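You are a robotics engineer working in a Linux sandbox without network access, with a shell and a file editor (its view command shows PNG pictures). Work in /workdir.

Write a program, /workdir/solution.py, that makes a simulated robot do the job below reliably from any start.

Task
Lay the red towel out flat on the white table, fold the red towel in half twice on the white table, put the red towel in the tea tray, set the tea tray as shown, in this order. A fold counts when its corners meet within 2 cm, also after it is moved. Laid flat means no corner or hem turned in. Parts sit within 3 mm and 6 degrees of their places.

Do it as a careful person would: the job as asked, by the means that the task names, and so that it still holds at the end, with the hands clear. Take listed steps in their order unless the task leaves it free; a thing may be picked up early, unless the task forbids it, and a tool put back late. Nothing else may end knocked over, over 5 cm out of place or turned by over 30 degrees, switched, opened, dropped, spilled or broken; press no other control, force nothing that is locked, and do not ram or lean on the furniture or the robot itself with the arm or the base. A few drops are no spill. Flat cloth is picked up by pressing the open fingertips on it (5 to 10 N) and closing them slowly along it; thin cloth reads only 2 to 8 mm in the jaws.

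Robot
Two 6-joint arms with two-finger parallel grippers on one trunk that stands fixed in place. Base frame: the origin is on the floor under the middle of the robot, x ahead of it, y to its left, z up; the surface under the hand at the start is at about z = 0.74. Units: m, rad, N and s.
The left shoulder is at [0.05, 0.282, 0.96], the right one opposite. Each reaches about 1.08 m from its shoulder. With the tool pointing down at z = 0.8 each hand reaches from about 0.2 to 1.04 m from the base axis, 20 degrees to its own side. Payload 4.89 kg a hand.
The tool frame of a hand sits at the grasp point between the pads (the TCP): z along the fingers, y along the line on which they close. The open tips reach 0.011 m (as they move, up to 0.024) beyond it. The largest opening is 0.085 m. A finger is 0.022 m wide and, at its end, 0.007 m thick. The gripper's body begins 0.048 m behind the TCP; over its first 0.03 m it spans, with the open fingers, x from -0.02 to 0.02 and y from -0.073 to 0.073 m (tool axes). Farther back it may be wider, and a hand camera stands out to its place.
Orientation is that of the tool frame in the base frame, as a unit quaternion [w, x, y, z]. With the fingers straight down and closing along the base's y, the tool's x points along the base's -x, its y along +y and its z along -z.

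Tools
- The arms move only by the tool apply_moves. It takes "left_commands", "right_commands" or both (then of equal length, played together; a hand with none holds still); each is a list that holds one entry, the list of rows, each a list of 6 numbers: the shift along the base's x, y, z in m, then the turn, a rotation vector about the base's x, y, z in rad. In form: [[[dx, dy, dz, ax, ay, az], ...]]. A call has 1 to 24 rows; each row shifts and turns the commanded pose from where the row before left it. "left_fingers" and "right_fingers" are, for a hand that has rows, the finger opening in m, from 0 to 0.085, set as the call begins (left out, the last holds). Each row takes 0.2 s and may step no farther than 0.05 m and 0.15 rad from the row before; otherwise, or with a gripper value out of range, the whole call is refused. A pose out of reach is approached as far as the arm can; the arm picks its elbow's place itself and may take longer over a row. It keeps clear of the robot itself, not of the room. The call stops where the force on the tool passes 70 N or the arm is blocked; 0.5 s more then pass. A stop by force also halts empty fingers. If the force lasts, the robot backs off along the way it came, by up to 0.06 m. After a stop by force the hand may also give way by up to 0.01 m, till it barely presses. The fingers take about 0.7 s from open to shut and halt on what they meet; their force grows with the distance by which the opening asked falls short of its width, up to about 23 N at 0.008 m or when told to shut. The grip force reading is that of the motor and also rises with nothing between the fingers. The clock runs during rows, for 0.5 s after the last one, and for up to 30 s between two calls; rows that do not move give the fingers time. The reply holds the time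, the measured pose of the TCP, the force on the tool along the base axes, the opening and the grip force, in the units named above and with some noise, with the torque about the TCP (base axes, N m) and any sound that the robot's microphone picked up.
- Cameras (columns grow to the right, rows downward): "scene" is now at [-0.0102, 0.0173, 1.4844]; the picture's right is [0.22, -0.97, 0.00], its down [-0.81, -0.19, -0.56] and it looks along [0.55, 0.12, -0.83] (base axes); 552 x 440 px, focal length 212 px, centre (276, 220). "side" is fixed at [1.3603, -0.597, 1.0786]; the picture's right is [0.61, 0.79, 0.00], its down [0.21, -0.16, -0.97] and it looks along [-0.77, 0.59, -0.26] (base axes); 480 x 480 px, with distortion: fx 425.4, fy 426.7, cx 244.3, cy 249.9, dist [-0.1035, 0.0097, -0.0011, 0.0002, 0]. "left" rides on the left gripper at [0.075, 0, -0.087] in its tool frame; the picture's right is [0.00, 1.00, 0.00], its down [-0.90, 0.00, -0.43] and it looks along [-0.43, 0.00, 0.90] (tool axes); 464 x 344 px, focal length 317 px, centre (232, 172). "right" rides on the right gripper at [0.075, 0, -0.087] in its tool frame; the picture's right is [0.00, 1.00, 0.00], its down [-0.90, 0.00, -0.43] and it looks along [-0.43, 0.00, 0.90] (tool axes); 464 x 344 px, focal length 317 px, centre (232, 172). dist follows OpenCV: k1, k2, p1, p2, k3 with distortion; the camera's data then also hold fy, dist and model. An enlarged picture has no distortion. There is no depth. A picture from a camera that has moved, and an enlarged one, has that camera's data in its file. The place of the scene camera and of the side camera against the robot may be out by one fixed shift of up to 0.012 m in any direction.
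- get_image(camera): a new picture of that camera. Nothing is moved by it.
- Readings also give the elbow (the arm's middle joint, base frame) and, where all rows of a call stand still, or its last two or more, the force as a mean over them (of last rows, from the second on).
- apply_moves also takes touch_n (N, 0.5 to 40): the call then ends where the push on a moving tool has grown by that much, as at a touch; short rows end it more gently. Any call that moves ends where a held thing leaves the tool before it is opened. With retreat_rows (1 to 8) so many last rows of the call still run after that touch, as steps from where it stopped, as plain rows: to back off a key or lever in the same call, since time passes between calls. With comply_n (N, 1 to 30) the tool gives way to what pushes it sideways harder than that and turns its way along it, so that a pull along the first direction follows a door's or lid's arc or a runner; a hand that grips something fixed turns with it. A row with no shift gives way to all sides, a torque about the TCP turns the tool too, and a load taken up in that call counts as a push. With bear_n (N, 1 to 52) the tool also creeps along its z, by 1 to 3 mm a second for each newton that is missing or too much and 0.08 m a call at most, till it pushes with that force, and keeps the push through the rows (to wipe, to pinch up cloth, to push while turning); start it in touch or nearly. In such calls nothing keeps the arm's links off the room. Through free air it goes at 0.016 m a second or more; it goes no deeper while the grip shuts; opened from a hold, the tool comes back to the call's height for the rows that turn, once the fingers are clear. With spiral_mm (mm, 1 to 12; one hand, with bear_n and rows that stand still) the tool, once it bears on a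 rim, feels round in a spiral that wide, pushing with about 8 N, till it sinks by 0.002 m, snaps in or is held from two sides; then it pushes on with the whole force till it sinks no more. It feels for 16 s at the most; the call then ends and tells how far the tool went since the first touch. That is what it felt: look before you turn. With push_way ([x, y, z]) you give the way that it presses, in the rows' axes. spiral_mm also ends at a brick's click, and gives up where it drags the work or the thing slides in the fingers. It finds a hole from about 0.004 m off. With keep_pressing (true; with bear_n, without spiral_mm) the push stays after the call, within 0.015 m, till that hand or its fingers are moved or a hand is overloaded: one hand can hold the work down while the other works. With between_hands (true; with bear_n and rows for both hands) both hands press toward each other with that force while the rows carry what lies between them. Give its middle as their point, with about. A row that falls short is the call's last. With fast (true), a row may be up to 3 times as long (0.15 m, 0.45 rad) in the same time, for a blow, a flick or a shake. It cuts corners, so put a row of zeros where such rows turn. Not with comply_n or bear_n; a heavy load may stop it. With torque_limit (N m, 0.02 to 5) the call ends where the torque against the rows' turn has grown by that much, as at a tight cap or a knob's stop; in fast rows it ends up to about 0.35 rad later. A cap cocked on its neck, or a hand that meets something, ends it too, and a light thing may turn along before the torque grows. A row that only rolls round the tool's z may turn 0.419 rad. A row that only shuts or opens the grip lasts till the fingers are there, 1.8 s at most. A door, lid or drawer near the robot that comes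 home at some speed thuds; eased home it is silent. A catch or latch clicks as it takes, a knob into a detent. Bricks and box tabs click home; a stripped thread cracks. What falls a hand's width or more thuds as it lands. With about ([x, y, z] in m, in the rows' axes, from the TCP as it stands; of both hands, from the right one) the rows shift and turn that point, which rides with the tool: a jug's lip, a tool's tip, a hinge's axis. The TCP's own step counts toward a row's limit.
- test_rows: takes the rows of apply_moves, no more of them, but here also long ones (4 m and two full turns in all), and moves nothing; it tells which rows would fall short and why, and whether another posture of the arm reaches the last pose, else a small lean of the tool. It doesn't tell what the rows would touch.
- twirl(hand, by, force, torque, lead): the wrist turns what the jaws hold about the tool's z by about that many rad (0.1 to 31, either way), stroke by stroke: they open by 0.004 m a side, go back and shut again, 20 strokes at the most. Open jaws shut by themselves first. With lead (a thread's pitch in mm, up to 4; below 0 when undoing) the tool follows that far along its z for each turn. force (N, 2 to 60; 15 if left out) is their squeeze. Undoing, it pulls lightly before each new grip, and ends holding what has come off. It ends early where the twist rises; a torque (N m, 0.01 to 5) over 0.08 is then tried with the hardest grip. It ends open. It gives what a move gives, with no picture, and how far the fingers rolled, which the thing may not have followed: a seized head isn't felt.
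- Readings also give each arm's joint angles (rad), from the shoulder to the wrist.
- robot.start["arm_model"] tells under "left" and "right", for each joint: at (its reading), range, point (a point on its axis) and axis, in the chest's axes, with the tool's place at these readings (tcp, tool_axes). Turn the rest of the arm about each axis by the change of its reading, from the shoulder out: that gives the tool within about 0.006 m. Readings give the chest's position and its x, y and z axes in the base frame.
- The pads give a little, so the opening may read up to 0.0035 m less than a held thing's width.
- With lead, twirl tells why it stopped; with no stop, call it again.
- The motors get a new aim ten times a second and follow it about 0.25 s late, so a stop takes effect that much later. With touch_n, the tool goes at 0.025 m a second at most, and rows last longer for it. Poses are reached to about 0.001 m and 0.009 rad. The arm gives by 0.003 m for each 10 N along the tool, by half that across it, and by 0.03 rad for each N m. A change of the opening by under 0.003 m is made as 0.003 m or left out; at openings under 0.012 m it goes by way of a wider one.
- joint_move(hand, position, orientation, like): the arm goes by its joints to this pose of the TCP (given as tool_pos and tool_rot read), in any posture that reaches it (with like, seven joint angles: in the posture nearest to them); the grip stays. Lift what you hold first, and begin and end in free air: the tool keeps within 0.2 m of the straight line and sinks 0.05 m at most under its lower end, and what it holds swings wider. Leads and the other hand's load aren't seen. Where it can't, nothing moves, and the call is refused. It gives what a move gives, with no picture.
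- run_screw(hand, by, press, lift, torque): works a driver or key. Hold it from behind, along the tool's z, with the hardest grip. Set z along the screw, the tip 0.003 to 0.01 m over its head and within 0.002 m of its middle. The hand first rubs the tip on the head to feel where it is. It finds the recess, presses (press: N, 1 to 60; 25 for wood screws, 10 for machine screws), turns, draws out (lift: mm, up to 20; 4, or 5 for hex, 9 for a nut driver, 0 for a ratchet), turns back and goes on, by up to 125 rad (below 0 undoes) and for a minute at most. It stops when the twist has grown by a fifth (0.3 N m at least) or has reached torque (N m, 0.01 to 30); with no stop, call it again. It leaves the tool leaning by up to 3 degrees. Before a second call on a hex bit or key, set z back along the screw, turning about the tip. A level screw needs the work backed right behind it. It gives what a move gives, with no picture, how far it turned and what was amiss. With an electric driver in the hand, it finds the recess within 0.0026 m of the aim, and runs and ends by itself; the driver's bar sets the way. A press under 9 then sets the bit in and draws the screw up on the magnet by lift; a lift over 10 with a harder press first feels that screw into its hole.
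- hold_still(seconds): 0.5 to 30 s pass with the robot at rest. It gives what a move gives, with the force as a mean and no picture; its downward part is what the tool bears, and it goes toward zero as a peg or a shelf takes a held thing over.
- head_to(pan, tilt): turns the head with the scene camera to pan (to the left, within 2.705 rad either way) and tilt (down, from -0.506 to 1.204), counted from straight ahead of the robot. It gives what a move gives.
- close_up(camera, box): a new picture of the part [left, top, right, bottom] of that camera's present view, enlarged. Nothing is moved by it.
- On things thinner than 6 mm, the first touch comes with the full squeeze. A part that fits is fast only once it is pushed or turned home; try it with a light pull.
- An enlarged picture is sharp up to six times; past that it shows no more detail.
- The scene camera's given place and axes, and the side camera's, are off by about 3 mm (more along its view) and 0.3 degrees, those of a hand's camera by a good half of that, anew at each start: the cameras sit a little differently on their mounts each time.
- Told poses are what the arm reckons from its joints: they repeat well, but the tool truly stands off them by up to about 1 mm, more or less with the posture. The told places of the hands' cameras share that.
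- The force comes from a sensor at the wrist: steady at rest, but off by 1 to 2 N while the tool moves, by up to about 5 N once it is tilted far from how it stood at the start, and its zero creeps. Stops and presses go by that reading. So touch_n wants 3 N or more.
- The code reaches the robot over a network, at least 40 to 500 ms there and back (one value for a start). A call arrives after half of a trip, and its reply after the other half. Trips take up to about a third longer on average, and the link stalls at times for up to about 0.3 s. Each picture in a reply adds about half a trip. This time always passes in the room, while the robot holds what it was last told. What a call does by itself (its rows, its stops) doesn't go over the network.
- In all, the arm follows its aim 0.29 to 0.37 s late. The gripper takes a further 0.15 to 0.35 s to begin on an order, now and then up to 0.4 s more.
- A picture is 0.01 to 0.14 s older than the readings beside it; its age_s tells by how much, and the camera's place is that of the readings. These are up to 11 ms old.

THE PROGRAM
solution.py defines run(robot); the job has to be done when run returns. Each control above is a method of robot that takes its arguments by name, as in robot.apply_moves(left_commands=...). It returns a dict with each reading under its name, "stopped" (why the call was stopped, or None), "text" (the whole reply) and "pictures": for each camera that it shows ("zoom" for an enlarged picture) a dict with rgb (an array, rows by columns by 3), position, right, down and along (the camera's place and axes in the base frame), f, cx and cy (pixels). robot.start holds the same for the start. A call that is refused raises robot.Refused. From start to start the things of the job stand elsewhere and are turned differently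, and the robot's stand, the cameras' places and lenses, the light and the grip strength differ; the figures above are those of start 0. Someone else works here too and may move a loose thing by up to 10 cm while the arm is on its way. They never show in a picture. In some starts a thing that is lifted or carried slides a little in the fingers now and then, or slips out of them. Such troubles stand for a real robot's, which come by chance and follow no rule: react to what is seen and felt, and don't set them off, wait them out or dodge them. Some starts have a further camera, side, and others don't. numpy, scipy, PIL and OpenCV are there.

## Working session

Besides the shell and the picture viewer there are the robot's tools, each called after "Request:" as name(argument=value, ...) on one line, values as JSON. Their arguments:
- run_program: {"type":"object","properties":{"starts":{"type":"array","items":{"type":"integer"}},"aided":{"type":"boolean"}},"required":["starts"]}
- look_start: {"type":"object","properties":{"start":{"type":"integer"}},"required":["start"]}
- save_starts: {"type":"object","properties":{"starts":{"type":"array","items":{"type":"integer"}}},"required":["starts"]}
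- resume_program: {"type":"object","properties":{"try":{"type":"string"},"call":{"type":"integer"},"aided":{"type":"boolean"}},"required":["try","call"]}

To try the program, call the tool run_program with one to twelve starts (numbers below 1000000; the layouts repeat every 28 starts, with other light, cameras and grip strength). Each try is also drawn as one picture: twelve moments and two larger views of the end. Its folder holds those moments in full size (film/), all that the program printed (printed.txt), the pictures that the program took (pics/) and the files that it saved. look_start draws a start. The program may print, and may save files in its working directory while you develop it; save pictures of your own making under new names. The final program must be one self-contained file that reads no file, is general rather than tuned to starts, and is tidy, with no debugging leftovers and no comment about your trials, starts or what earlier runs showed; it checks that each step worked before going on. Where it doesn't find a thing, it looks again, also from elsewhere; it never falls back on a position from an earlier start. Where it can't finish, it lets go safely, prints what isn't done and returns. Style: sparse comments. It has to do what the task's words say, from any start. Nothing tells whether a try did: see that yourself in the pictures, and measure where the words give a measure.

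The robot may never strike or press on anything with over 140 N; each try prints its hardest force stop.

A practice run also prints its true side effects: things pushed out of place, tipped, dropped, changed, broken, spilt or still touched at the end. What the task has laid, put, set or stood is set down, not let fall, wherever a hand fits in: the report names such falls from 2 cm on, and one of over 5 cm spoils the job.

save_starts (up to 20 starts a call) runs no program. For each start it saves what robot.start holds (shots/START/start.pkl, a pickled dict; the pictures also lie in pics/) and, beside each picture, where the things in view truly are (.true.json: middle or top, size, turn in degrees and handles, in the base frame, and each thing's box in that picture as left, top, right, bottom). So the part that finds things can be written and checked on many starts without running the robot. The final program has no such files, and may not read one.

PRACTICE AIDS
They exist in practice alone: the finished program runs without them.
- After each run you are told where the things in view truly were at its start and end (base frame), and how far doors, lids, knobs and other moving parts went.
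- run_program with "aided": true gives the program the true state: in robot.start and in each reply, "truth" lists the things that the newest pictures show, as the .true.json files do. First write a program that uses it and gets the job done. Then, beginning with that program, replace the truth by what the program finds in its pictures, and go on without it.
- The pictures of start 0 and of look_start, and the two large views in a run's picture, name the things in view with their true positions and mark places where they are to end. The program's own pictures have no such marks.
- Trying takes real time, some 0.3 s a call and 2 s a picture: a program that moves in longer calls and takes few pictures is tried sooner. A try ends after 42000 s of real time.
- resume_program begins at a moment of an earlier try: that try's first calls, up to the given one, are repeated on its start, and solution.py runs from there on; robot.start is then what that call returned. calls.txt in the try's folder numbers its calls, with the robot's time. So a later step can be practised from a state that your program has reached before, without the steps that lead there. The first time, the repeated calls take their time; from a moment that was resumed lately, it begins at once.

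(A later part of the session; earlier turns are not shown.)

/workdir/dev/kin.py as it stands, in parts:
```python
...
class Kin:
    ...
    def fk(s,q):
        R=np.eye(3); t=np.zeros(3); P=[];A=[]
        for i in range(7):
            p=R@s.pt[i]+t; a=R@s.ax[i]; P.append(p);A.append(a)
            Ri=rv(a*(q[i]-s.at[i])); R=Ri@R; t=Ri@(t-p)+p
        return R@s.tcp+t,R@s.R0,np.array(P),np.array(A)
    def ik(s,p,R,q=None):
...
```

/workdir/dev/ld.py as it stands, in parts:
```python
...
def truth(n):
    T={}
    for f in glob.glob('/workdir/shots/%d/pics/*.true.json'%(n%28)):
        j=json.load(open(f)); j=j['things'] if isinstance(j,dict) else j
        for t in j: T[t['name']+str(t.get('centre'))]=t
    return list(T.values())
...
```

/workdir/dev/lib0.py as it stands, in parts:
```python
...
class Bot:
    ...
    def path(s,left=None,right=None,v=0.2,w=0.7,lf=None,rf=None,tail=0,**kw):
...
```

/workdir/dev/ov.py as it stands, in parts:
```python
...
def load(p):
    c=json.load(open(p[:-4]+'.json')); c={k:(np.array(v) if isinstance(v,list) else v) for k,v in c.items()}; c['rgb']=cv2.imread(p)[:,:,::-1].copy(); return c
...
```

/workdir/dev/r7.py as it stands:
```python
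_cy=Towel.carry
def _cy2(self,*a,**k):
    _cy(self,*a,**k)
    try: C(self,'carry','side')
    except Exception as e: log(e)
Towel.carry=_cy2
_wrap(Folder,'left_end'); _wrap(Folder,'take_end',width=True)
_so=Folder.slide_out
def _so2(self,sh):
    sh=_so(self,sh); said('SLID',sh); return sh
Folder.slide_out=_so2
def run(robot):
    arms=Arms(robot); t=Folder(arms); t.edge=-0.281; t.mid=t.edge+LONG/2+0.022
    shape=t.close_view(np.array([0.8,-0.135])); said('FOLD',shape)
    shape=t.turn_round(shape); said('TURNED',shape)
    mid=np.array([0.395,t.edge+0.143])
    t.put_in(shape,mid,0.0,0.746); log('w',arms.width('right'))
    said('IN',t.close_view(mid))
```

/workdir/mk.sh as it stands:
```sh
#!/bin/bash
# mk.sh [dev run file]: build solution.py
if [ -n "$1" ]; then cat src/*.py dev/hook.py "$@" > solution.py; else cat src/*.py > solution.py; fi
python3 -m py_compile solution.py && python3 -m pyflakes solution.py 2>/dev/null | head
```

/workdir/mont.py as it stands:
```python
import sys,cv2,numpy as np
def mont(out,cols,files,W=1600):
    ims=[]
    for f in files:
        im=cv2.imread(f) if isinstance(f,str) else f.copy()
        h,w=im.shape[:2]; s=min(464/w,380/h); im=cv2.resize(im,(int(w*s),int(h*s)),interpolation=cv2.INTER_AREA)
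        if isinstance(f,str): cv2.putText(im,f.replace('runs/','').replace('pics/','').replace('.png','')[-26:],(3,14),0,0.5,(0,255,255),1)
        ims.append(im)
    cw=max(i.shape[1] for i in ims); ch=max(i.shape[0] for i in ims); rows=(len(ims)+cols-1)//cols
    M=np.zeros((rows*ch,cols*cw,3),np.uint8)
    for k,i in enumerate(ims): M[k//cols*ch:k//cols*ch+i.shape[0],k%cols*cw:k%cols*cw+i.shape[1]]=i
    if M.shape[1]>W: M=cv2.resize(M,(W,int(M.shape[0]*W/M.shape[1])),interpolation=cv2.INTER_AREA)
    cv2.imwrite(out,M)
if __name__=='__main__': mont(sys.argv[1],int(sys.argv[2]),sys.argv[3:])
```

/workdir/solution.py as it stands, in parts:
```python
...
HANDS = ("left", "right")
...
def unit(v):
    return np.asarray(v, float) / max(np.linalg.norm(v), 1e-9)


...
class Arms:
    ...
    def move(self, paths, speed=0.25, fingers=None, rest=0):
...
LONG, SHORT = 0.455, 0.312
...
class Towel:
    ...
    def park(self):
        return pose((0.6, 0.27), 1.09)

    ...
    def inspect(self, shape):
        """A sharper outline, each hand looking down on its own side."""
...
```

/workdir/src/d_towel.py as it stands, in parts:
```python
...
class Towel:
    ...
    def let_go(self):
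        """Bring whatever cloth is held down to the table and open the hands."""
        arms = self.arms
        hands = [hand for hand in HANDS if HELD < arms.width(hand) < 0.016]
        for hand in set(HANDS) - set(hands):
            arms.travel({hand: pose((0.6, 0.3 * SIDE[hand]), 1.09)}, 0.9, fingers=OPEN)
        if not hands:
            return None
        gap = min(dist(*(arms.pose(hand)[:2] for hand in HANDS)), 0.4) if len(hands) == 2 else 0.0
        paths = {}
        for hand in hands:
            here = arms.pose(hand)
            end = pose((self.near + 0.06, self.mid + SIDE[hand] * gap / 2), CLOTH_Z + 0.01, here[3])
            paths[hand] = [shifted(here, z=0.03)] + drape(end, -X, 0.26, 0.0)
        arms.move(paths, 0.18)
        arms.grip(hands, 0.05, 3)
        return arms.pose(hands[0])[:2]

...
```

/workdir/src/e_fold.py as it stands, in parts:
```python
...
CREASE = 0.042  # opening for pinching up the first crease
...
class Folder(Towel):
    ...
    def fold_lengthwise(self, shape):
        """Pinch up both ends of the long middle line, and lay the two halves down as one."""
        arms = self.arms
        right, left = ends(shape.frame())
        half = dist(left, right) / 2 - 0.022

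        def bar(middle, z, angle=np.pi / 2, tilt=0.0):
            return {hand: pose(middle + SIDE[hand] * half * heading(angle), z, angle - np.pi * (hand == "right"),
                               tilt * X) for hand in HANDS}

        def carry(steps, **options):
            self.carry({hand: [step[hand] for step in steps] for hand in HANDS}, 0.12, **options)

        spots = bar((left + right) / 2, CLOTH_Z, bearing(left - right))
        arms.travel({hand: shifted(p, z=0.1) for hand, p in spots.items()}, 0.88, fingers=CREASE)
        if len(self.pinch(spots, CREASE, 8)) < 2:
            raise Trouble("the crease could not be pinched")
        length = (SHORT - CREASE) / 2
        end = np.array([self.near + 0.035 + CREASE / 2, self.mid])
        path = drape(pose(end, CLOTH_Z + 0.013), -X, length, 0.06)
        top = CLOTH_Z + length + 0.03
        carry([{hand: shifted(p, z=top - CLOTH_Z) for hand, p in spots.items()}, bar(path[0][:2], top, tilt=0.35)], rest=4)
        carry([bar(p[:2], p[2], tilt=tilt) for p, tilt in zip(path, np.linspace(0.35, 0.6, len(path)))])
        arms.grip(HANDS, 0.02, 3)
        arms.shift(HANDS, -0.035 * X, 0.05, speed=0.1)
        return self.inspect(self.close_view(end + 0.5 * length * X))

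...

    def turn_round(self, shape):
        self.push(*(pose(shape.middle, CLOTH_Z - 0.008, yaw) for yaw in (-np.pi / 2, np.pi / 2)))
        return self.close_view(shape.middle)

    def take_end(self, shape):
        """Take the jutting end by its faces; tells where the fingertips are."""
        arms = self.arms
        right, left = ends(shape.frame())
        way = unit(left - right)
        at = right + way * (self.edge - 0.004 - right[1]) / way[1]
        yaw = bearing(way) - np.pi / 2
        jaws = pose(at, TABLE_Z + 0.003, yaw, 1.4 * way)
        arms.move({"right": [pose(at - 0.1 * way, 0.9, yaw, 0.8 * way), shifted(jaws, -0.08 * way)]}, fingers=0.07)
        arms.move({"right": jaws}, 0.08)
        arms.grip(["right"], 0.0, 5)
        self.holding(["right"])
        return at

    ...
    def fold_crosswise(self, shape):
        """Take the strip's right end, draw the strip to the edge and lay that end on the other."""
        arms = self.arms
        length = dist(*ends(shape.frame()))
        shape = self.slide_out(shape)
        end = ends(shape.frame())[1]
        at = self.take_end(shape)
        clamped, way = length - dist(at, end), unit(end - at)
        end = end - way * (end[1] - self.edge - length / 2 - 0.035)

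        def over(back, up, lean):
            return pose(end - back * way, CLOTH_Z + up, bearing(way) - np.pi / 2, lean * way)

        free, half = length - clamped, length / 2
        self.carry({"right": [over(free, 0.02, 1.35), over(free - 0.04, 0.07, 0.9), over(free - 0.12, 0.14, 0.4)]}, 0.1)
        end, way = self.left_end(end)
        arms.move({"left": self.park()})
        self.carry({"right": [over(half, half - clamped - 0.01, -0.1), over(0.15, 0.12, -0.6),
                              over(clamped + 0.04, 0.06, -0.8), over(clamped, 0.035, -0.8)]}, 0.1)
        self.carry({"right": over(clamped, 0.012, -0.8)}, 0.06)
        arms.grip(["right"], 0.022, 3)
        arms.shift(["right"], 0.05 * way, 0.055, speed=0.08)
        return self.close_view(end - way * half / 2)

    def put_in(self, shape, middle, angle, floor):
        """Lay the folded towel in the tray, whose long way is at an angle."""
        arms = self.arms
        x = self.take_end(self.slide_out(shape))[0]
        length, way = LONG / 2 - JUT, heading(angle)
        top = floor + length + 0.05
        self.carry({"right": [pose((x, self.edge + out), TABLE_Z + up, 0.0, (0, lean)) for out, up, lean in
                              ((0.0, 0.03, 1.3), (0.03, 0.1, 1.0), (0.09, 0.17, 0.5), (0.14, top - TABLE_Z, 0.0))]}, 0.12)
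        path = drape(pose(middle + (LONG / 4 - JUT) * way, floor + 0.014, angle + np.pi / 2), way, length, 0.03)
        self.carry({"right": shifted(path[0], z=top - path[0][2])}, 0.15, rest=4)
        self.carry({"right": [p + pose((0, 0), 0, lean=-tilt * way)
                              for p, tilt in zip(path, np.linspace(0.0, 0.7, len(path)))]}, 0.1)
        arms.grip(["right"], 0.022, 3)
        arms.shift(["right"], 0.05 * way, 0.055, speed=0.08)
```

Request:
resume_program(try="055_start100", call=110, aided=true)

```text
start 100: the program ran to its end; ended at 376 s after 30 calls; force stops 0; side effects: none; picture: runs/056_start100/film.png
truly, at the start (base frame, m): red towel middle [0.93, -0.049, 0.768], its own corners [[0.955, -0.044, 0.741], [1.036, -0.049, 0.741], [0.87, -0.022, 0.755], [0.772, -0.105, 0.743]], 17% lying open; white table top [0.87, 0.085, 0.74], turned 0.0 degrees; tea tray top [0.395, -0.138, 0.744], turned 0.0 degrees; glass holder middle [0.347, 0.111, 0.755], turned -88.0 degrees; gold-rimmed tea glass middle [0.256, 0.119, 0.78], turned 77.0 degrees; glass holder middle [0.444, 0.107, 0.755], turned 107.0 degrees; gold-rimmed tea glass middle [0.365, 0.206, 0.78], turned -4.0 degrees; glass holder middle [0.552, 0.2, 0.755], turned 160.0 degrees; gold-rimmed tea glass middle [0.446, 0.199, 0.78], turned -6.0 degrees; sugar shaker middle [0.528, 0.112, 0.772], turned -17.0 degrees; tea tray leaflet middle [0.44, 0.344, 0.873], turned 0.0 degrees; tea tray middle [0.395, -0.095, 0.752], turned 0.0 degrees; upholstery button middle [0.52, 0.5, 0.806], turned 90.0 degrees; button press lever middle [0.375, 0.582, 1.125], turned to -0.0 degrees (shut 0.0, open 80.0); button press ram middle [0.36, 0.55, 0.896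], slid to 0.0 (shut 0.0, open 0.042); upholstery button middle [0.52, 0.545, 0.806], turned 90.0 degrees
truly, at the end (base frame, m): red towel middle [0.396, -0.138, 0.748], its own corners [[0.509, -0.208, 0.745], [0.477, -0.163, 0.745], [0.501, -0.208, 0.756], [0.495, -0.211, 0.751]], 26% lying open; white table top [0.87, 0.085, 0.74], turned 0.0 degrees; tea tray top [0.395, -0.138, 0.744], turned 0.0 degrees; glass holder middle [0.347, 0.111, 0.755], turned -88.0 degrees; gold-rimmed tea glass middle [0.256, 0.119, 0.78], turned 77.0 degrees; glass holder middle [0.444, 0.107, 0.755], turned 107.0 degrees; gold-rimmed tea glass middle [0.365, 0.206, 0.78], turned -4.0 degrees; glass holder middle [0.552, 0.2, 0.755], turned 160.0 degrees; gold-rimmed tea glass middle [0.446, 0.199, 0.78], turned -6.0 degrees; sugar shaker middle [0.528, 0.112, 0.772], turned -17.0 degrees; tea tray middle [0.395, -0.095, 0.752], turned 0.0 degrees; tea tray leaflet middle [0.423, 0.363, 0.873], turned 0.0 degrees; button press lever middle [0.375, 0.582, 1.125], turned to -0.0 degrees (shut 0.0, open 80.0); upholstery button middle [0.52, 0.5, 0.806], turned 90.0 degrees; upholstery button middle [0.52, 0.545, 0.806], turned 90.0 degrees; button press ram middle [0.36, 0.55, 0.896], slid to 0.0 (shut 0.0, open 0.042)
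truly, parts that move: button press lever turns from 0 (shut) to 80 (open) degrees: -0 at the start, -0 to -0 on the way, -0 at the end; button press ram slides from 0 (shut) to 42 (open) mm: 0 at the start, 0 to 0 on the way, 0 at the end
```

```bash
cd /workdir && d=$(ls -d runs/*_start100 | tail -1); echo $d; cut -c1-220 $d/log.txt; python3 - <<'E'
import cv2,numpy as np
a=[cv2.imread('/workdir/runs/054_start100/pics/%s_side.png'%n)[130:280,240:420] for n in('000','100','103','126')]
cv2.imwrite('/workdir/v/m1.png',cv2.resize(np.hstack(a),None,fx=1.8,fy=1.8,interpolation=cv2.INTER_CUBIC))
E
```

```text
runs/056_start100
[ 143 c2 t295] FOLD at [0.724, -0.246] sides [156.0, 230.0, 154.0, 230.0] dents [0.0, 3.0, 5.0, 0.0] top 0.758 D 8 12 2 5 13 7 (881,-23,3) (879,-23,1) (870,-16,6) (874,-19,5)
[ 212 c10 t321] TURNED at [0.706, -0.237] sides [157.0, 229.0, 154.0, 229.0] dents [6.0, 1.0, 0.0, 3.0] top 0.758 D 8 11 3 5 13 7 (705,-228,3) (707,-229,1) (715,-237,5) (711,-234,4)
[ 239 c17 t339] SLID at [0.713, -0.303] sides [157.0, 229.0, 154.0, 229.0] dents [6.0, 0.0, 0.0, 2.0] top 0.759 D 8 12 2 5 13 7 (710,-295,1) (712,-295,0) (721,-303,3) (717,-299,3)
[ 239 c17 t339] > take_end O(0.267)
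[ 252 c20 t349] < take_end [0.791, -0.285] w 0.0853 0.0041 
[ 286 c22 t353] carry      w 0.0853 0.0041 (712,-152,260) (792,-180,215) (722,-144,267) (718,-149,261) top 1.008
[ 329 c24 t359] carry      w 0.0853 0.0041 (273,-212,262) (292,-137,218) (265,-205,266) (268,-207,261) top 1.01
[ 375 c26 t365] carry      w 0.0853 0.0041 (507,-202,5) (478,-162,5) (498,-202,20) (492,-208,16) top 0.777
[ 396 c28 t370] w 0.0219
[ 401 c30 t375] IN at [0.284, -0.218] sides [222.0, 147.0, 223.0, 156.0] dents [3.0, 7.0, 1.0, 1.0] top 0.764 D 15 52 55 8 13 51 (509,-208,5) (477,-163,5) (501,-208,16) (495,-211,11)[ WARN:0@0.008] global loadsave.cpp:275 findDecoder imread_('/workdir/runs/054_start100/pics/000_side.png'): can't open/read file: check file path/integrity
Traceback (most recent call last):
  File "<stdin>", line 2, in <module>
TypeError: 'NoneType' object is not subscriptable
```

View /workdir/v/m1.png

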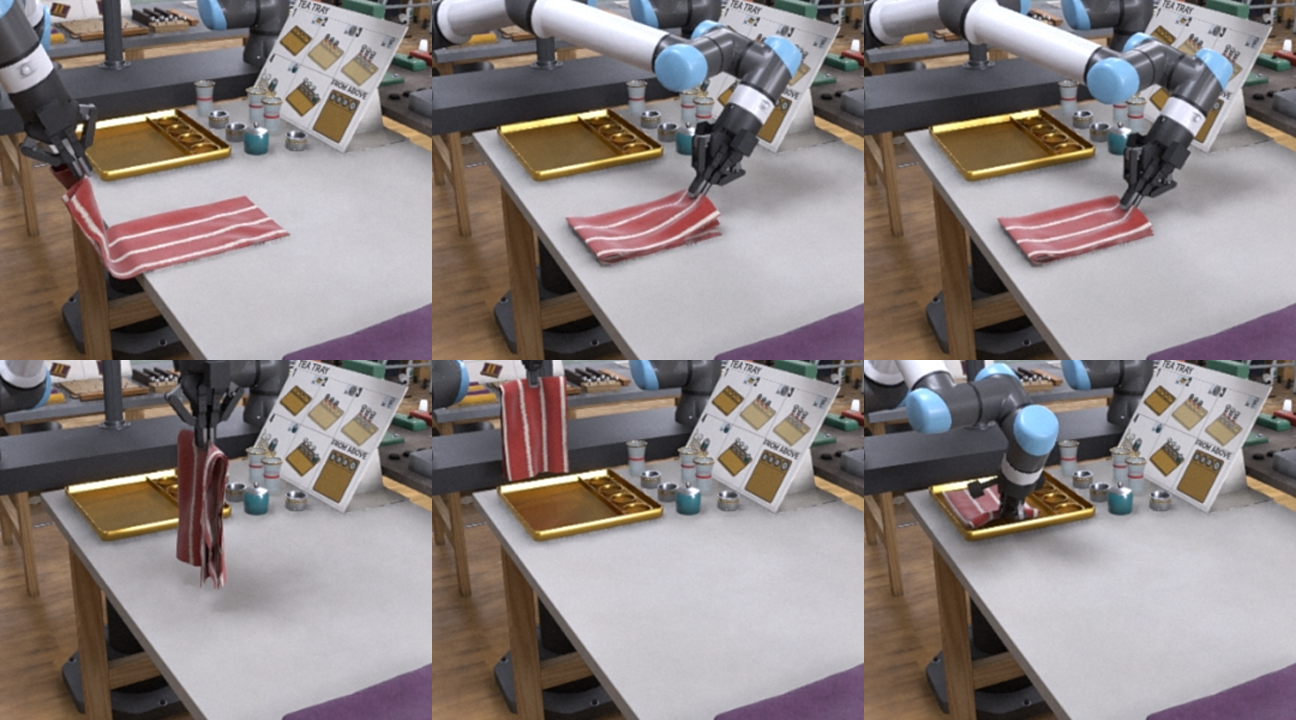

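```bash
cd /workdir && sed -i 's/way, length, 0.03)/way, length, 0.07)/' src/e_fold.py && sed -i "/turn_round/d; s/mid=np.array(\[0.395,/mid=np.array([0.403,/" dev/r7.py && ./mk.sh dev/r7.py; python3 - <<'E'
import cv2,numpy as np
a=[cv2.imread(f)[130:280,240:420] for f in ['/workdir/runs/051_start100/pics/000_side.png']+['/workdir/runs/054_start100/pics/%s_side.png'%n for n in('100','103','126')]]
cv2.imwrite('/workdir/v/m1.png',cv2.resize(np.hstack(a),None,fx=1.8,fy=1.8,interpolation=cv2.INTER_CUBIC))
E
```

```text
(no output)
```

Request:
resume_program(try="055_start100", call=110, aided=true)

```text
start 100: the program ran to its end; ended at 350 s after 22 calls; force stops 0; side effects: none; picture: runs/057_start100/film.png
truly, at the start (base frame, m): red towel middle [0.93, -0.049, 0.768], its own corners [[0.955, -0.044, 0.741], [1.036, -0.049, 0.741], [0.87, -0.022, 0.755], [0.772, -0.105, 0.743]], 17% lying open; white table top [0.87, 0.085, 0.74], turned 0.0 degrees; tea tray top [0.395, -0.138, 0.744], turned 0.0 degrees; glass holder middle [0.347, 0.111, 0.755], turned -88.0 degrees; gold-rimmed tea glass middle [0.256, 0.119, 0.78], turned 77.0 degrees; glass holder middle [0.444, 0.107, 0.755], turned 107.0 degrees; gold-rimmed tea glass middle [0.365, 0.206, 0.78], turned -4.0 degrees; glass holder middle [0.552, 0.2, 0.755], turned 160.0 degrees; gold-rimmed tea glass middle [0.446, 0.199, 0.78], turned -6.0 degrees; sugar shaker middle [0.528, 0.112, 0.772], turned -17.0 degrees; tea tray leaflet middle [0.44, 0.344, 0.873], turned 0.0 degrees; tea tray middle [0.395, -0.095, 0.752], turned 0.0 degrees; upholstery button middle [0.52, 0.5, 0.806], turned 90.0 degrees; button press lever middle [0.375, 0.582, 1.125], turned to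 -0.0 degrees (shut 0.0, open 80.0); button press ram middle [0.36, 0.55, 0.896], slid to 0.0 (shut 0.0, open 0.042); upholstery button middle [0.52, 0.545, 0.806], turned 90.0 degrees
truly, at the end (base frame, m): red towel middle [0.396, -0.133, 0.748], its own corners [[0.292, -0.053, 0.747], [0.295, -0.055, 0.745], [0.283, -0.059, 0.748], [0.283, -0.06, 0.747]], 27% lying open; white table top [0.87, 0.085, 0.74], turned 0.0 degrees; tea tray top [0.395, -0.138, 0.744], turned 0.0 degrees; glass holder middle [0.347, 0.111, 0.755], turned -88.0 degrees; gold-rimmed tea glass middle [0.256, 0.119, 0.78], turned 77.0 degrees; glass holder middle [0.444, 0.107, 0.755], turned 107.0 degrees; gold-rimmed tea glass middle [0.365, 0.206, 0.78], turned -4.0 degrees; glass holder middle [0.552, 0.2, 0.755], turned 160.0 degrees; gold-rimmed tea glass middle [0.446, 0.199, 0.78], turned -6.0 degrees; sugar shaker middle [0.528, 0.112, 0.772], turned -17.0 degrees; tea tray middle [0.395, -0.095, 0.752], turned 0.0 degrees; tea tray leaflet middle [0.423, 0.363, 0.873], turned 0.0 degrees; button press lever middle [0.375, 0.582, 1.125], turned to -0.0 degrees (shut 0.0, open 80.0); upholstery button middle [0.52, 0.5, 0.806], turned 90.0 degrees; upholstery button middle [0.52, 0.545, 0.806], turned 90.0 degrees; button press ram middle [0.36, 0.55, 0.896], slid to 0.0 (shut 0.0, open 0.042)
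truly, parts that move: button press lever turns from 0 (shut) to 80 (open) degrees: -0 at the start, -0 to -0 on the way, -0 at the end; button press ram slides from 0 (shut) to 42 (open) mm: 0 at the start, 0 to 0 on the way, 0 at the end
```

```bash
cd /workdir && d=$(ls -d runs/*_start100 | tail -1); echo $d; cut -c1-220 $d/log.txt
```

```text
runs/057_start100
[   2 c2 t295] FOLD at [0.724, -0.246] sides [155.0, 230.0, 153.0, 230.0] dents [1.0, 2.0, 5.0, 0.0] top 0.758 D 8 12 2 5 13 7 (881,-23,3) (879,-23,1) (870,-16,6) (874,-19,5)
[  37 c9 t313] SLID at [0.722, -0.306] sides [151.0, 226.0, 154.0, 229.0] dents [1.0, 1.0, 4.0, 1.0] top 0.755 D 5 8 2 2 8 5 (887,-89,3) (885,-89,1) (880,-85,6) (882,-87,5)
[  37 c9 t313] > take_end O(0.260)
[  51 c12 t323] < take_end [0.798, -0.285] w 0.0853 0.0043 
[  78 c14 t327] carry      w 0.0853 0.0041 (874,-122,48) (871,-136,48) (867,-107,47) (869,-115,45) top 1.014
[ 120 c16 t333] carry      w 0.0853 0.0041 (207,-63,46) (215,-67,47) (194,-73,44) (202,-69,43) top 1.013
[ 161 c18 t339] carry      w 0.0853 0.0041 (292,-53,7) (295,-55,5) (283,-59,8) (283,-60,7) top 0.78
[ 179 c20 t344] w 0.0219
[ 184 c22 t348] IN at [0.28, -0.213] sides [227.0, 154.0, 230.0, 159.0] dents [2.0, 0.0, 2.0, 9.0] top 0.762 D 11 13 4 1 10 13 (292,-53,7) (295,-55,5) (283,-59,8) (283,-60,7)
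```

View /workdir/v/m1.png

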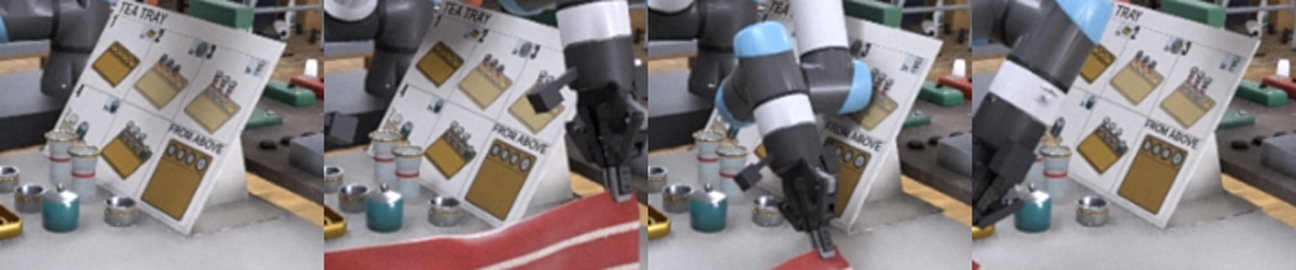

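```bash
cd /workdir && python3 - <<'E'
import json,glob,os
for n in range(28):
    fs=glob.glob('shots/%d/pics/*.true.json'%n)+glob.glob('shots/%d/*.true.json'%n)
    seen={}
    for f in fs:
        d=json.load(open(f))
        for t in (d if isinstance(d,list) else d.get('things')):
            if 'leaflet' in t['name'] or t['name']=='white table': seen[t['name']]={k:v for k,v in t.items() if k not in('box','name')}
    print(n,seen.get('tea tray leaflet'),seen.get('white table',{}).get('top'))
E
```

```text
0 {'centre': [0.44, 0.344, 0.873], 'size': [0.42, 0.193, 0.265], 'yaw': 0.0, 'tilt': 0, 'foot_top_z': [0.74, 1.005]} [0.87, 0.085, 0.74]
1 {'centre': [0.44, 0.344, 0.873], 'size': [0.42, 0.193, 0.265], 'yaw': 0.0, 'tilt': 0, 'foot_top_z': [0.74, 1.005]} [0.87, 0.085, 0.74]
2 None [0.87, 0.035, 0.74]
3 {'centre': [0.435, 0.338, 0.873], 'size': [0.42, 0.193, 0.265], 'yaw': -1.0, 'tilt': 0, 'foot_top_z': [0.74, 1.005]} [0.87, 0.085, 0.74]
4 None [0.87, 0.085, 0.74]
5 {'centre': [0.432, 0.341, 0.873], 'size': [0.42, 0.193, 0.265], 'yaw': -1.0, 'tilt': 0, 'foot_top_z': [0.74, 1.005]} [0.87, 0.085, 0.74]
6 {'centre': [0.44, 0.298, 0.873], 'size': [0.42, 0.193, 0.265], 'yaw': -1.0, 'tilt': 0, 'foot_top_z': [0.74, 1.005]} [0.87, 0.035, 0.74]
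7 {'centre': [0.44, 0.344, 0.873], 'size': [0.42, 0.193, 0.265], 'yaw': 0.0, 'tilt': 0, 'foot_top_z': [0.74, 1.005]} [0.87, 0.085, 0.74]
8 {'centre': [0.44, 0.344, 0.873], 'size': [0.42, 0.193, 0.265], 'yaw': 0.0, 'tilt': 0, 'foot_top_z': [0.74, 1.005]} [0.87, 0.085, 0.74]
9 {'centre': [0.502, 0.335, 0.875], 'size': [0.42, 0.193, 0.265], 'yaw': 29.0, 'tilt': 71, 'foot_top_z': [0.74, 1.01]} [0.87, 0.035, 0.74]
10 {'centre': [0.44, 0.344, 0.873], 'size': [0.42, 0.193, 0.265], 'yaw': 0.0, 'tilt': 0, 'foot_top_z': [0.74, 1.005]} [0.87, 0.085, 0.74]
11 {'centre': [0.44, 0.344, 0.873], 'size': [0.42, 0.193, 0.265], 'yaw': 0.0, 'tilt': 0, 'foot_top_z': [0.74, 1.005]} [0.87, 0.085, 0.74]
12 {'centre': [0.439, 0.298, 0.873], 'size': [0.42, 0.193, 0.265], 'yaw': -1.0, 'tilt': 0, 'foot_top_z': [0.74, 1.005]} [0.87, 0.035, 0.74]
13 {'centre': [0.44, 0.344, 0.873], 'size': [0.42, 0.193, 0.265], 'yaw': 0.0, 'tilt': 0, 'foot_top_z': [0.74, 1.005]} [0.87, 0.085, 0.74]
14 {'centre': [0.44, 0.344, 0.873], 'size': [0.42, 0.193, 0.265], 'yaw': 0.0, 'tilt': 0, 'foot_top_z': [0.74, 1.005]} [0.87, 0.085, 0.74]
15 {'centre': [0.44, 0.344, 0.873], 'size': [0.42, 0.193, 0.265], 'yaw': 0.0, 'tilt': 0, 'foot_top_z': [0.74, 1.005]} [0.87, 0.085, 0.74]
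16 {'centre': [0.44, 0.344, 0.873], 'size': [0.42, 0.193, 0.265], 'yaw': 0.0, 'tilt': 0, 'foot_top_z': [0.74, 1.005]} [0.87, 0.085, 0.74]
17 {'centre': [0.436, 0.303, 0.873], 'size': [0.42, 0.193, 0.265], 'yaw': -1.0, 'tilt': 0, 'foot_top_z': [0.74, 1.005]} [0.87, 0.035, 0.74]
18 {'centre': [0.44, 0.344, 0.873], 'size': [0.42, 0.193, 0.265], 'yaw': 0.0, 'tilt': 0, 'foot_top_z': [0.74, 1.005]} [0.87, 0.085, 0.74]
19 {'centre': [0.445, 0.334, 0.873], 'size': [0.42, 0.193, 0.265], 'yaw': 1.0, 'tilt': 0, 'foot_top_z': [0.74, 1.005]} [0.87, 0.085, 0.74]
20 {'centre': [0.44, 0.344, 0.873], 'size': [0.42, 0.193, 0.265], 'yaw': 0.0, 'tilt': 0, 'foot_top_z': [0.74, 1.005]} [0.87, 0.085, 0.74]
21 {'centre': [0.45, 0.332, 0.873], 'size': [0.42, 0.193, 0.265], 'yaw': 0.0, 'tilt': 0, 'foot_top_z': [0.74, 1.005]} [0.87, 0.085, 0.74]
22 {'centre': [0.44, 0.344, 0.873], 'size': [0.42, 0.193, 0.265], 'yaw': 0.0, 'tilt': 0, 'foot_top_z': [0.74, 1.005]} [0.87, 0.085, 0.74]
23 {'centre': [0.448, 0.332, 0.873], 'size': [0.42, 0.193, 0.265], 'yaw': 0.0, 'tilt': 0, 'foot_top_z': [0.74, 1.005]} [0.87, 0.085, 0.74]
24 {'centre': [0.44, 0.298, 0.873], 'size': [0.42, 0.193, 0.265], 'yaw': -1.0, 'tilt': 0, 'foot_top_z': [0.74, 1.005]} [0.87, 0.035, 0.74]
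25 {'centre': [0.468, 0.341, 0.873], 'size': [0.42, 0.193, 0.265], 'yaw': 0.0, 'tilt': 0, 'foot_top_z': [0.74, 1.005]} [0.87, 0.085, 0.74]
26 {'centre': [0.44, 0.344, 0.873], 'size': [0.42, 0.193, 0.265], 'yaw': 0.0, 'tilt': 0, 'foot_top_z': [0.74, 1.005]} [0.87, 0.085, 0.74]
27 {'centre': [0.438, 0.336, 0.873], 'size': [0.42, 0.193, 0.265], 'yaw': -2.0, 'tilt': 0, 'foot_top_z': [0.74, 1.005]} [0.87, 0.085, 0.74]
```

```bash
cd /workdir && cat > dev/clear.py <<'E'
import sys,inspect
sys.path.insert(0,'/workdir/dev')
from kin import Kin
exec(open('/workdir/dev/mock.py').read().split("if __name__")[0])
U,V=np.meshgrid(np.linspace(0.23,0.68,46),np.linspace(0,1,32))
LEAF=np.stack([U,0.238+0.147*V,0.74+0.265*V],-1).reshape(-1,3)
class M(Mock):
    def __init__(s,*a):
        super().__init__(*a); s.k={h:Kin(s.start['arm_model'][h],np.array([0,0,0.96])) for h in s.p}; s.q={h:None for h in s.p}; s.rep={}
    def spheres(s,h,p,R):
        q,ok=s.k[h].ik(p,R,s.q[h]); s.q[h]=q; _,_,P,A=s.k[h].fk(q)
        out=unit(P[4]-P[5]); S=[]
        for t in np.linspace(0,1,8): S.append((P[3]+t*(P[4]-P[3]),0.05,'fore'))
        for t in np.linspace(-0.02,0.13,5): S.append((P[4]-t*out,0.052,'w1'))
        for t in np.linspace(-0.2,1,4): S.append((P[5]+t*(p-0.242*R[:,2]-P[5]),0.05,'w2'))
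        for t in np.linspace(0.09,0.26,5): S.append((p-t*R[:,2],0.048,'w3'))
        S.append((p+R@[0.075,0,-0.087],0.03,'cam'))
        for y in(-0.05,0.05): S.append((p+R@[0,y,-0.05],0.028,'grip'))
        return S
    def apply_moves(s,**a):
        fn=[f.function+':%d'%f.lineno for f in inspect.stack() if f.filename.endswith('solution.py') and f.function not in('call','_c','play','move','w','carry','travel','shift','grip','_cy2','<module>')][0]
        for h in s.p:
            p,R=s.p[h].copy(),s.R[h]
            for r in a.get(h+'_commands',[[]])[0]:
                p=p+r[:3]; R=Rot.from_rotvec(r[3:])*R
                d,n=min((np.linalg.norm(LEAF-c,axis=1).min()-rad,n) for c,rad,n in s.spheres(h,p,R.as_matrix()))
                if d<s.rep.get(fn,(0.05,))[0]: s.rep[fn]=(round(d,3),h,n,p.round(3))
        return super().apply_moves(**a)
os.makedirs('/tmp/mock',exist_ok=True); os.chdir('/tmp/mock')
g=runpy.run_path('/workdir/solution.py'); globals().update(g)
m=M(); t=Folder(Arms(m)); t.edge=-0.281; t.mid=t.edge+LONG/2+0.022
exec(sys.argv[1])
for k,v in m.rep.items(): print(k,v)
E
python3 - <<'E'
s=open('/workdir/src/e_fold.py').read()
s=s.replace("""                               tilt * X) for hand in HANDS}""","""                               (tilt, 0.3 * (hand == "left"))) for hand in HANDS}""")
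s=s.replace("self.near + 0.035 + CREASE / 2","self.near + 0.045 + CREASE / 2")
s=s.replace("""                              over(clamped + 0.04, 0.06, -0.8), over(clamped, 0.035, -0.8)]}, 0.1)
        self.carry({"right": over(clamped, 0.012, -0.8)}, 0.06)
""","""                              over(last + 0.04, 0.06, -0.8), over(last, 0.035, -0.8)]}, 0.1)
        self.carry({"right": over(last, 0.012, -0.8)}, 0.06)
""").replace("free, half = length - clamped, length / 2","free, half, last = length - clamped, length / 2, clamped + 0.006")
s=s.replace("""        arms.move({"left": self.park()})
        self.carry({"right": [over(half""","""        end = end + 0.003 * X
        arms.move({"left": self.park()})
        self.carry({"right": [over(half""")
i=s.index("    def turn_round"); j=s.index("    def take_end"); s=s[:i]+s[j:]
open('/workdir/src/e_fold.py','w').write(s)
E
./mk.sh dev/r7.py; python3 dev/clear.py "
sh=t.inspect(t.survey()); c=sh.corners(widest=2.6)
far={'left':max(c,key=lambda k:k.at@[1,1]),'right':max(c,key=lambda k:k.at@[1,-1])}; near={'left':max(c,key=lambda k:k.at@[-1,1]),'right':max(c,key=lambda k:k.at@[-1,-1])}
t.lay_by_hem(far,sh,1); t.survey(); t.lay_by_hem(near,sh,-1); t.survey(); t.smooth(sh,1); t.survey(); t.smooth(sh,0); t.survey()
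fr=sh.spread(); t.untuck('left',fr[3],bisector(fr,3),0.02); t.survey()
t.fold_lengthwise(sh); t.left_end(np.array([0.8,-0.02])); t.survey(); t.take(near,sh,DIAGONAL); t.let_go()
try: t.open_out(sh,None)
except Trouble: pass
"
```

```text
pinch:479 (np.float64(0.042), 'left', 'fore', array([0.936, 0.141, 0.764]))
pinch:481 (np.float64(0.042), 'left', 'fore', array([0.936, 0.141, 0.764]))
pinch:482 (np.float64(0.042), 'left', 'fore', array([0.936, 0.141, 0.764]))
pinch:483 (np.float64(0.046), 'left', 'fore', array([0.936, 0.141, 0.776]))
trail:539 (np.float64(0.004), 'left', 'fore', array([1.02 , 0.161, 0.771]))
lay_by_far_hem:545 (np.float64(0.004), 'left', 'fore', array([1.02 , 0.161, 0.771]))
lay_by_far_hem:546 (np.float64(0.013), 'left', 'fore', array([1.028, 0.161, 0.806]))
survey:440 (np.float64(0.037), 'left', 'fore', array([1.037, 0.161, 0.88 ]))
lay_by_near_hem:553 (np.float64(0.041), 'left', 'w1', array([0.746, 0.163, 0.769]))
lay_by_near_hem:555 (np.float64(0.041), 'left', 'w1', array([0.746, 0.163, 0.769]))
lay_by_near_hem:556 (np.float64(0.037), 'left', 'w1', array([0.71 , 0.167, 0.769]))
smooth:661 (np.float64(0.038), 'left', 'fore', array([0.966, 0.172, 0.796]))
smooth:662 (np.float64(0.028), 'left', 'fore', array([0.966, 0.172, 0.766]))
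smooth:663 (np.float64(0.028), 'left', 'fore', array([0.966, 0.172, 0.766]))
smooth:665 (np.float64(0.018), 'left', 'fore', array([0.974, 0.177, 0.766]))
smooth:666 (np.float64(0.03), 'left', 'fore', array([0.974, 0.177, 0.801]))
fold_lengthwise:764 (np.float64(0.009), 'left', 'w1', array([0.733, 0.165, 0.774]))
fold_lengthwise:765 (np.float64(0.009), 'left', 'w1', array([0.733, 0.165, 0.774]))
fold_lengthwise:766 (np.float64(0.015), 'left', 'w1', array([0.724, 0.165, 0.786]))
let_go:700 (np.float64(0.015), 'left', 'w1', array([0.74 , 0.152, 0.776]))
let_go:701 (np.float64(0.015), 'left', 'w1', array([0.74 , 0.152, 0.776]))
left_view:569 (np.float64(0.034), 'left', 'w1', array([0.74 , 0.152, 0.813]))
```

```bash
cd /workdir && python3 - <<'E'
s=open('/workdir/src/e_fold.py').read()
s=s.replace('0.3 * (hand == "left")','0.35 * (hand == "left")').replace("tilt=0.35)], rest=4)","tilt=0.3)], rest=4)").replace("np.linspace(0.35, 0.6, len(path))","np.linspace(0.3, 0.5, len(path))")
open('/workdir/src/e_fold.py','w').write(s)
s=open('/workdir/src/d_towel.py').read()
s=s.replace("CLOTH_Z + 0.01, here[3])","CLOTH_Z + 0.01, here[3],\n                       (0, 0.25 * (hand == \"left\")))")
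open('/workdir/src/d_towel.py','w').write(s)
E
ls runs/030_start0/pics | grep png | tr '\n' ' '; cat runs/030_start0/solution.py | tail -40 | head -60; cat dev/ld.py; python3 - <<'E'
import cv2,glob,numpy as np
ims=[]
for n in (0,2,3,5,14,19):
    f=sorted(glob.glob('/workdir/runs/030_start%d/pics/*_right.png'%n))
    ims.append(cv2.imread(f[5]))
cv2.imwrite('/workdir/v/m1.png',np.vstack([np.hstack(ims[:3]),np.hstack(ims[3:])]))
E
```

```text
000_left.png 000_right.png 000_scene.png 000_side.png 002_right.png 006_right.png 008_right.png 012_right.png 014_right.png 017_right.png 019_right.png 021_right.png         log(tag,'t',s.st['time'],h,s.st[h+'_tool_pos'],'F',s.st[h+'_contact_force'],'w',s.st[h+'_grip_width'],'g',s.st[h+'_grasp_force'])
    def pic(s,c,show=True):
        st=s.r.get_image(camera=c); s.see(st,show)
        s.n=getattr(s,'n',0)+1; pickle.dump((st['pictures'][c],st.get('truth')),open('p_%03d.pkl'%s.n,'wb'))
        return st['pictures'][c]
    def pinch(s,T,w=0.045,N=6,z=0.77):
        f={h[0]+'f':w for h in T}
        s.path(**{h:[([*p[:2],0.83],R),[*p[:2],z]] for h,(p,R) in T.items()},**f)
        s.grip({h:w for h in T},5,bear_n=N)
        for h in T: s.show(h,'bear')
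        s.grip({h:0.0 for h in T},4,bear_n=N)
        for h in T: s.show(h,'shut')
        if min(s.st[h+'_grasp_force'] for h in T)<12:
            s.grip({h:0.0 for h in T},2)
            for h in T: s.show(h,'again')
    def top(s,x=0.74,y=-0.05):
        s.path(left=[s.pos('left')*[1,1,0]+[0,0,max(0.87,s.pos('left')[2])],([0.6,0.27,1.12],ori(0))],right=[s.pos('right')*[1,1,0]+[0,0,max(0.87,s.pos('right')[2])],([x,y,1.10],ori(0,-0.1))],v=0.25,w=0.74)
        s.grip({'right':0.085},2)
        return s.pic('right')
    def zoom(s,c,P,half=40):
        cam=s.r.start['pictures'].get(c) if c=='side' and 'pictures' in s.r.start else None
        cam=dict(position=np.array([1.3603,-0.597,1.0786]),right=np.array([0.6082,0.7938,0]),down=np.array([0.2062,-0.158,-0.9657]),along=np.array([-0.7665,0.5873,-0.2598]),f=425,cx=244,cy=250)
        d=np.array(P)-cam['position']; z=d@cam['along']; u=cam['cx']+cam['f']*(d@cam['right'])/z; v=cam['cy']+cam['f']*(d@cam['down'])/z
        u=np.clip(u,half,480-half); v=np.clip(v,half,480-half)
        s.see(s.r.close_up(camera='side',box=[int(u-half),int(v-half),int(u+half),int(v+half)]))
def run(robot):
    b=Bot(robot)
    b.go(left=([0.6,0.25,1.12],ori(0)),right=([0.72,-0.08,1.12],ori(0)),v=0.25)
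    b.pic('right')
    b.go(left=([0.85,0.25,1.1],ori(0,0.3)),right=([0.45,-0.1,1.03],ori(0.8)),v=0.25)
    b.go(right=([0.43,0.05,1.03],ori(1.57)),v=0.25,tail=1); b.pic('right')
    b.go(right=([0.39,0.02,0.92],ori(1.57)),v=0.25,tail=1); b.pic('right')
    b.path(right=[([0.39,-0.03,0.92],ori(0)),([0.39,-0.01,0.92],ori(-1.57))],v=0.25,tail=1); b.pic('right')
    b.go(right=([0.43,0.16,1.03],ori(-1.57)),v=0.25,tail=1); b.pic('right')
    T=pickle.load(open('p_%03d.pkl'%b.n,'rb'))[1]
    for n in ('holder','tea glass','shaker'):
        t=[t for t in T if n in t['name']]
        if t:
            c=t[0]['centre']; b.go(right=([c[0],min(c[1],0.17),0.90],ori(-1.57)),v=0.25,tail=1); b.pic('right')
    log('done',b.st['time'])
import json,glob,cv2,numpy as np,sys
sys.path.insert(0,'/workdir')
from mont import mont
def pic(f):
    j=json.load(open(f[:-4]+'.json')); j['rgb']=cv2.imread(f)[...,::-1]; return j
def src(*names):
    g={}
    for f in sorted(glob.glob('/workdir/src/*.py')):
        if not names or any(n in f for n in names): exec(compile(open(f).read(),f,'exec'),g)
    return g
def truth(n):
    T={}
    for f in glob.glob('/workdir/shots/%d/pics/*.true.json'%(n%28)):
        j=json.load(open(f)); j=j['things'] if isinstance(j,dict) else j
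        for t in j: T[t['name']+str(t.get('centre'))]=t
    return list(T.values())
def draw(g,o,box=None,marks=(),label=''):
    TOP=g['TOP']; P=TOP.points(0.742); im=np.zeros(P.shape,np.uint8)
    for v in o.views:
        s=v.sees(P); im[s]=np.clip(v.sample(v.rgb,P)[s][:,::-1],0,255)
    im[tuple(o.cells.T)]=(0,255,0)
    c=lambda p:tuple(int(round(a)) for a in ((np.array(p[:2])-TOP.low)/TOP.step)[::-1])
    for k in o.corners():
        cv2.line(im,c(k.at),c(k.at+0.028*k.inward),(255,0,0),2); cv2.putText(im,'%d'%np.degrees(k.angle),c(k.at),0,0.5,(255,0,0),1)
    for m in marks: cv2.circle(im,c(m),4,(0,0,0),1)
    (a,b),(d,e)=c(box[0] if box else (0.62,-0.35)),c(box[1] if box else (1.1,0.27))
    im=np.ascontiguousarray(im[b:e,a:d][::-1,::-1]); cv2.putText(im,label,(3,16),0,0.6,(0,255,255),2)
    return im
```

View /workdir/v/m1.png

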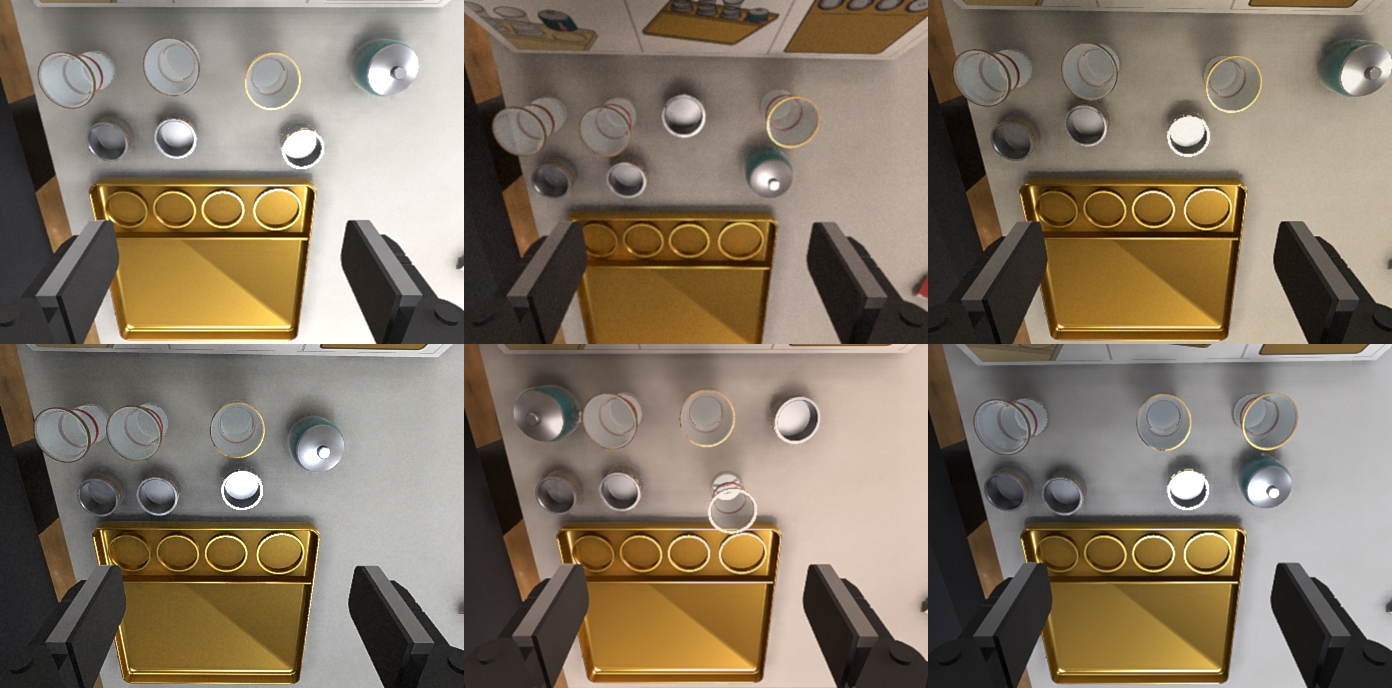

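```bash
cd /workdir && python3 - <<'E'
import cv2,glob,numpy as np
ims=[]
for n in (0,19):
    f=sorted(glob.glob('/workdir/runs/030_start%d/pics/*_right.png'%n))
    ims+= [cv2.imread(x) for x in (f[4],f[6],f[7])]
cv2.imwrite('/workdir/v/m1.png',np.vstack([np.hstack(ims[:3]),np.hstack(ims[3:])]))
import sys; sys.path.insert(0,'dev')
from ld import *
for t in truth(0):
    if any(k in t['name'] for k in('holder','glass','shaker','tray')): print({k:v for k,v in t.items() if k!='box'})
print()
for t in truth(9):
    if any(k in t['name'] for k in('holder','glass','shaker')): print({k:v for k,v in t.items() if k!='box'})
E
```

```text
{'name': 'tea tray', 'top': [0.395, -0.138, 0.744], 'size': [0.28, 0.194], 'yaw': 0.0}
{'name': 'glass holder', 'centre': [0.287, 0.107, 0.755], 'size': [0.048, 0.048, 0.03], 'yaw': 26.0, 'tilt': 0, 'foot_top_z': [0.74, 0.77]}
{'name': 'gold-rimmed tea glass', 'centre': [0.281, 0.184, 0.78], 'size': [0.05, 0.048, 0.08], 'yaw': -85.0, 'tilt': 0, 'foot_top_z': [0.74, 0.82]}
{'name': 'glass holder', 'centre': [0.367, 0.111, 0.755], 'size': [0.048, 0.048, 0.03], 'yaw': -7.0, 'tilt': 0, 'foot_top_z': [0.74, 0.77]}
{'name': 'gold-rimmed tea glass', 'centre': [0.378, 0.196, 0.78], 'size': [0.05, 0.048, 0.08], 'yaw': -30.0, 'tilt': 0, 'foot_top_z': [0.74, 0.82]}
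{'name': 'glass holder', 'centre': [0.515, 0.098, 0.755], 'size': [0.048, 0.048, 0.03], 'yaw': 3.0, 'tilt': 0, 'foot_top_z': [0.74, 0.77]}
{'name': 'gold-rimmed tea glass', 'centre': [0.469, 0.184, 0.78], 'size': [0.05, 0.048, 0.08], 'yaw': 67.0, 'tilt': 0, 'foot_top_z': [0.74, 0.82]}
{'name': 'sugar shaker', 'centre': [0.591, 0.19, 0.772], 'size': [0.056, 0.056, 0.064], 'yaw': -4.0, 'tilt': 0, 'foot_top_z': [0.74, 0.804]}
{'name': 'tea tray leaflet', 'centre': [0.44, 0.344, 0.873], 'size': [0.42, 0.193, 0.265], 'yaw': 0.0, 'tilt': 0, 'foot_top_z': [0.74, 1.005]}
{'name': 'tea tray', 'centre': [0.395, -0.095, 0.752], 'size': [0.29, 0.29, 0.024], 'yaw': 0.0, 'tilt': 0, 'foot_top_z': [0.74, 0.764]}

{'name': 'glass holder', 'centre': [0.273, 0.043, 0.755], 'size': [0.048, 0.048, 0.03], 'yaw': 1.0, 'tilt': 0, 'foot_top_z': [0.74, 0.77]}
{'name': 'gold-rimmed tea glass', 'centre': [0.544, 0.14, 0.78], 'size': [0.05, 0.048, 0.08], 'yaw': 153.0, 'tilt': 0, 'foot_top_z': [0.74, 0.82]}
{'name': 'glass holder', 'centre': [0.271, 0.129, 0.755], 'size': [0.048, 0.048, 0.03], 'yaw': -1.0, 'tilt': 0, 'foot_top_z': [0.74, 0.77]}
{'name': 'gold-rimmed tea glass', 'centre': [0.391, 0.078, 0.762], 'size': [0.05, 0.048, 0.08], 'yaw': 13.0, 'tilt': 87, 'foot_top_z': [0.726, 0.798]}
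{'name': 'glass holder', 'centre': [0.449, 0.065, 0.755], 'size': [0.048, 0.048, 0.03], 'yaw': 106.0, 'tilt': 0, 'foot_top_z': [0.74, 0.77]}
{'name': 'gold-rimmed tea glass', 'centre': [0.448, 0.141, 0.781], 'size': [0.05, 0.048, 0.08], 'yaw': 13.0, 'tilt': 5, 'foot_top_z': [0.739, 0.824]}
{'name': 'sugar shaker', 'centre': [0.547, 0.061, 0.772], 'size': [0.056, 0.056, 0.064], 'yaw': -1.0, 'tilt': 0, 'foot_top_z': [0.74, 0.804]}
```

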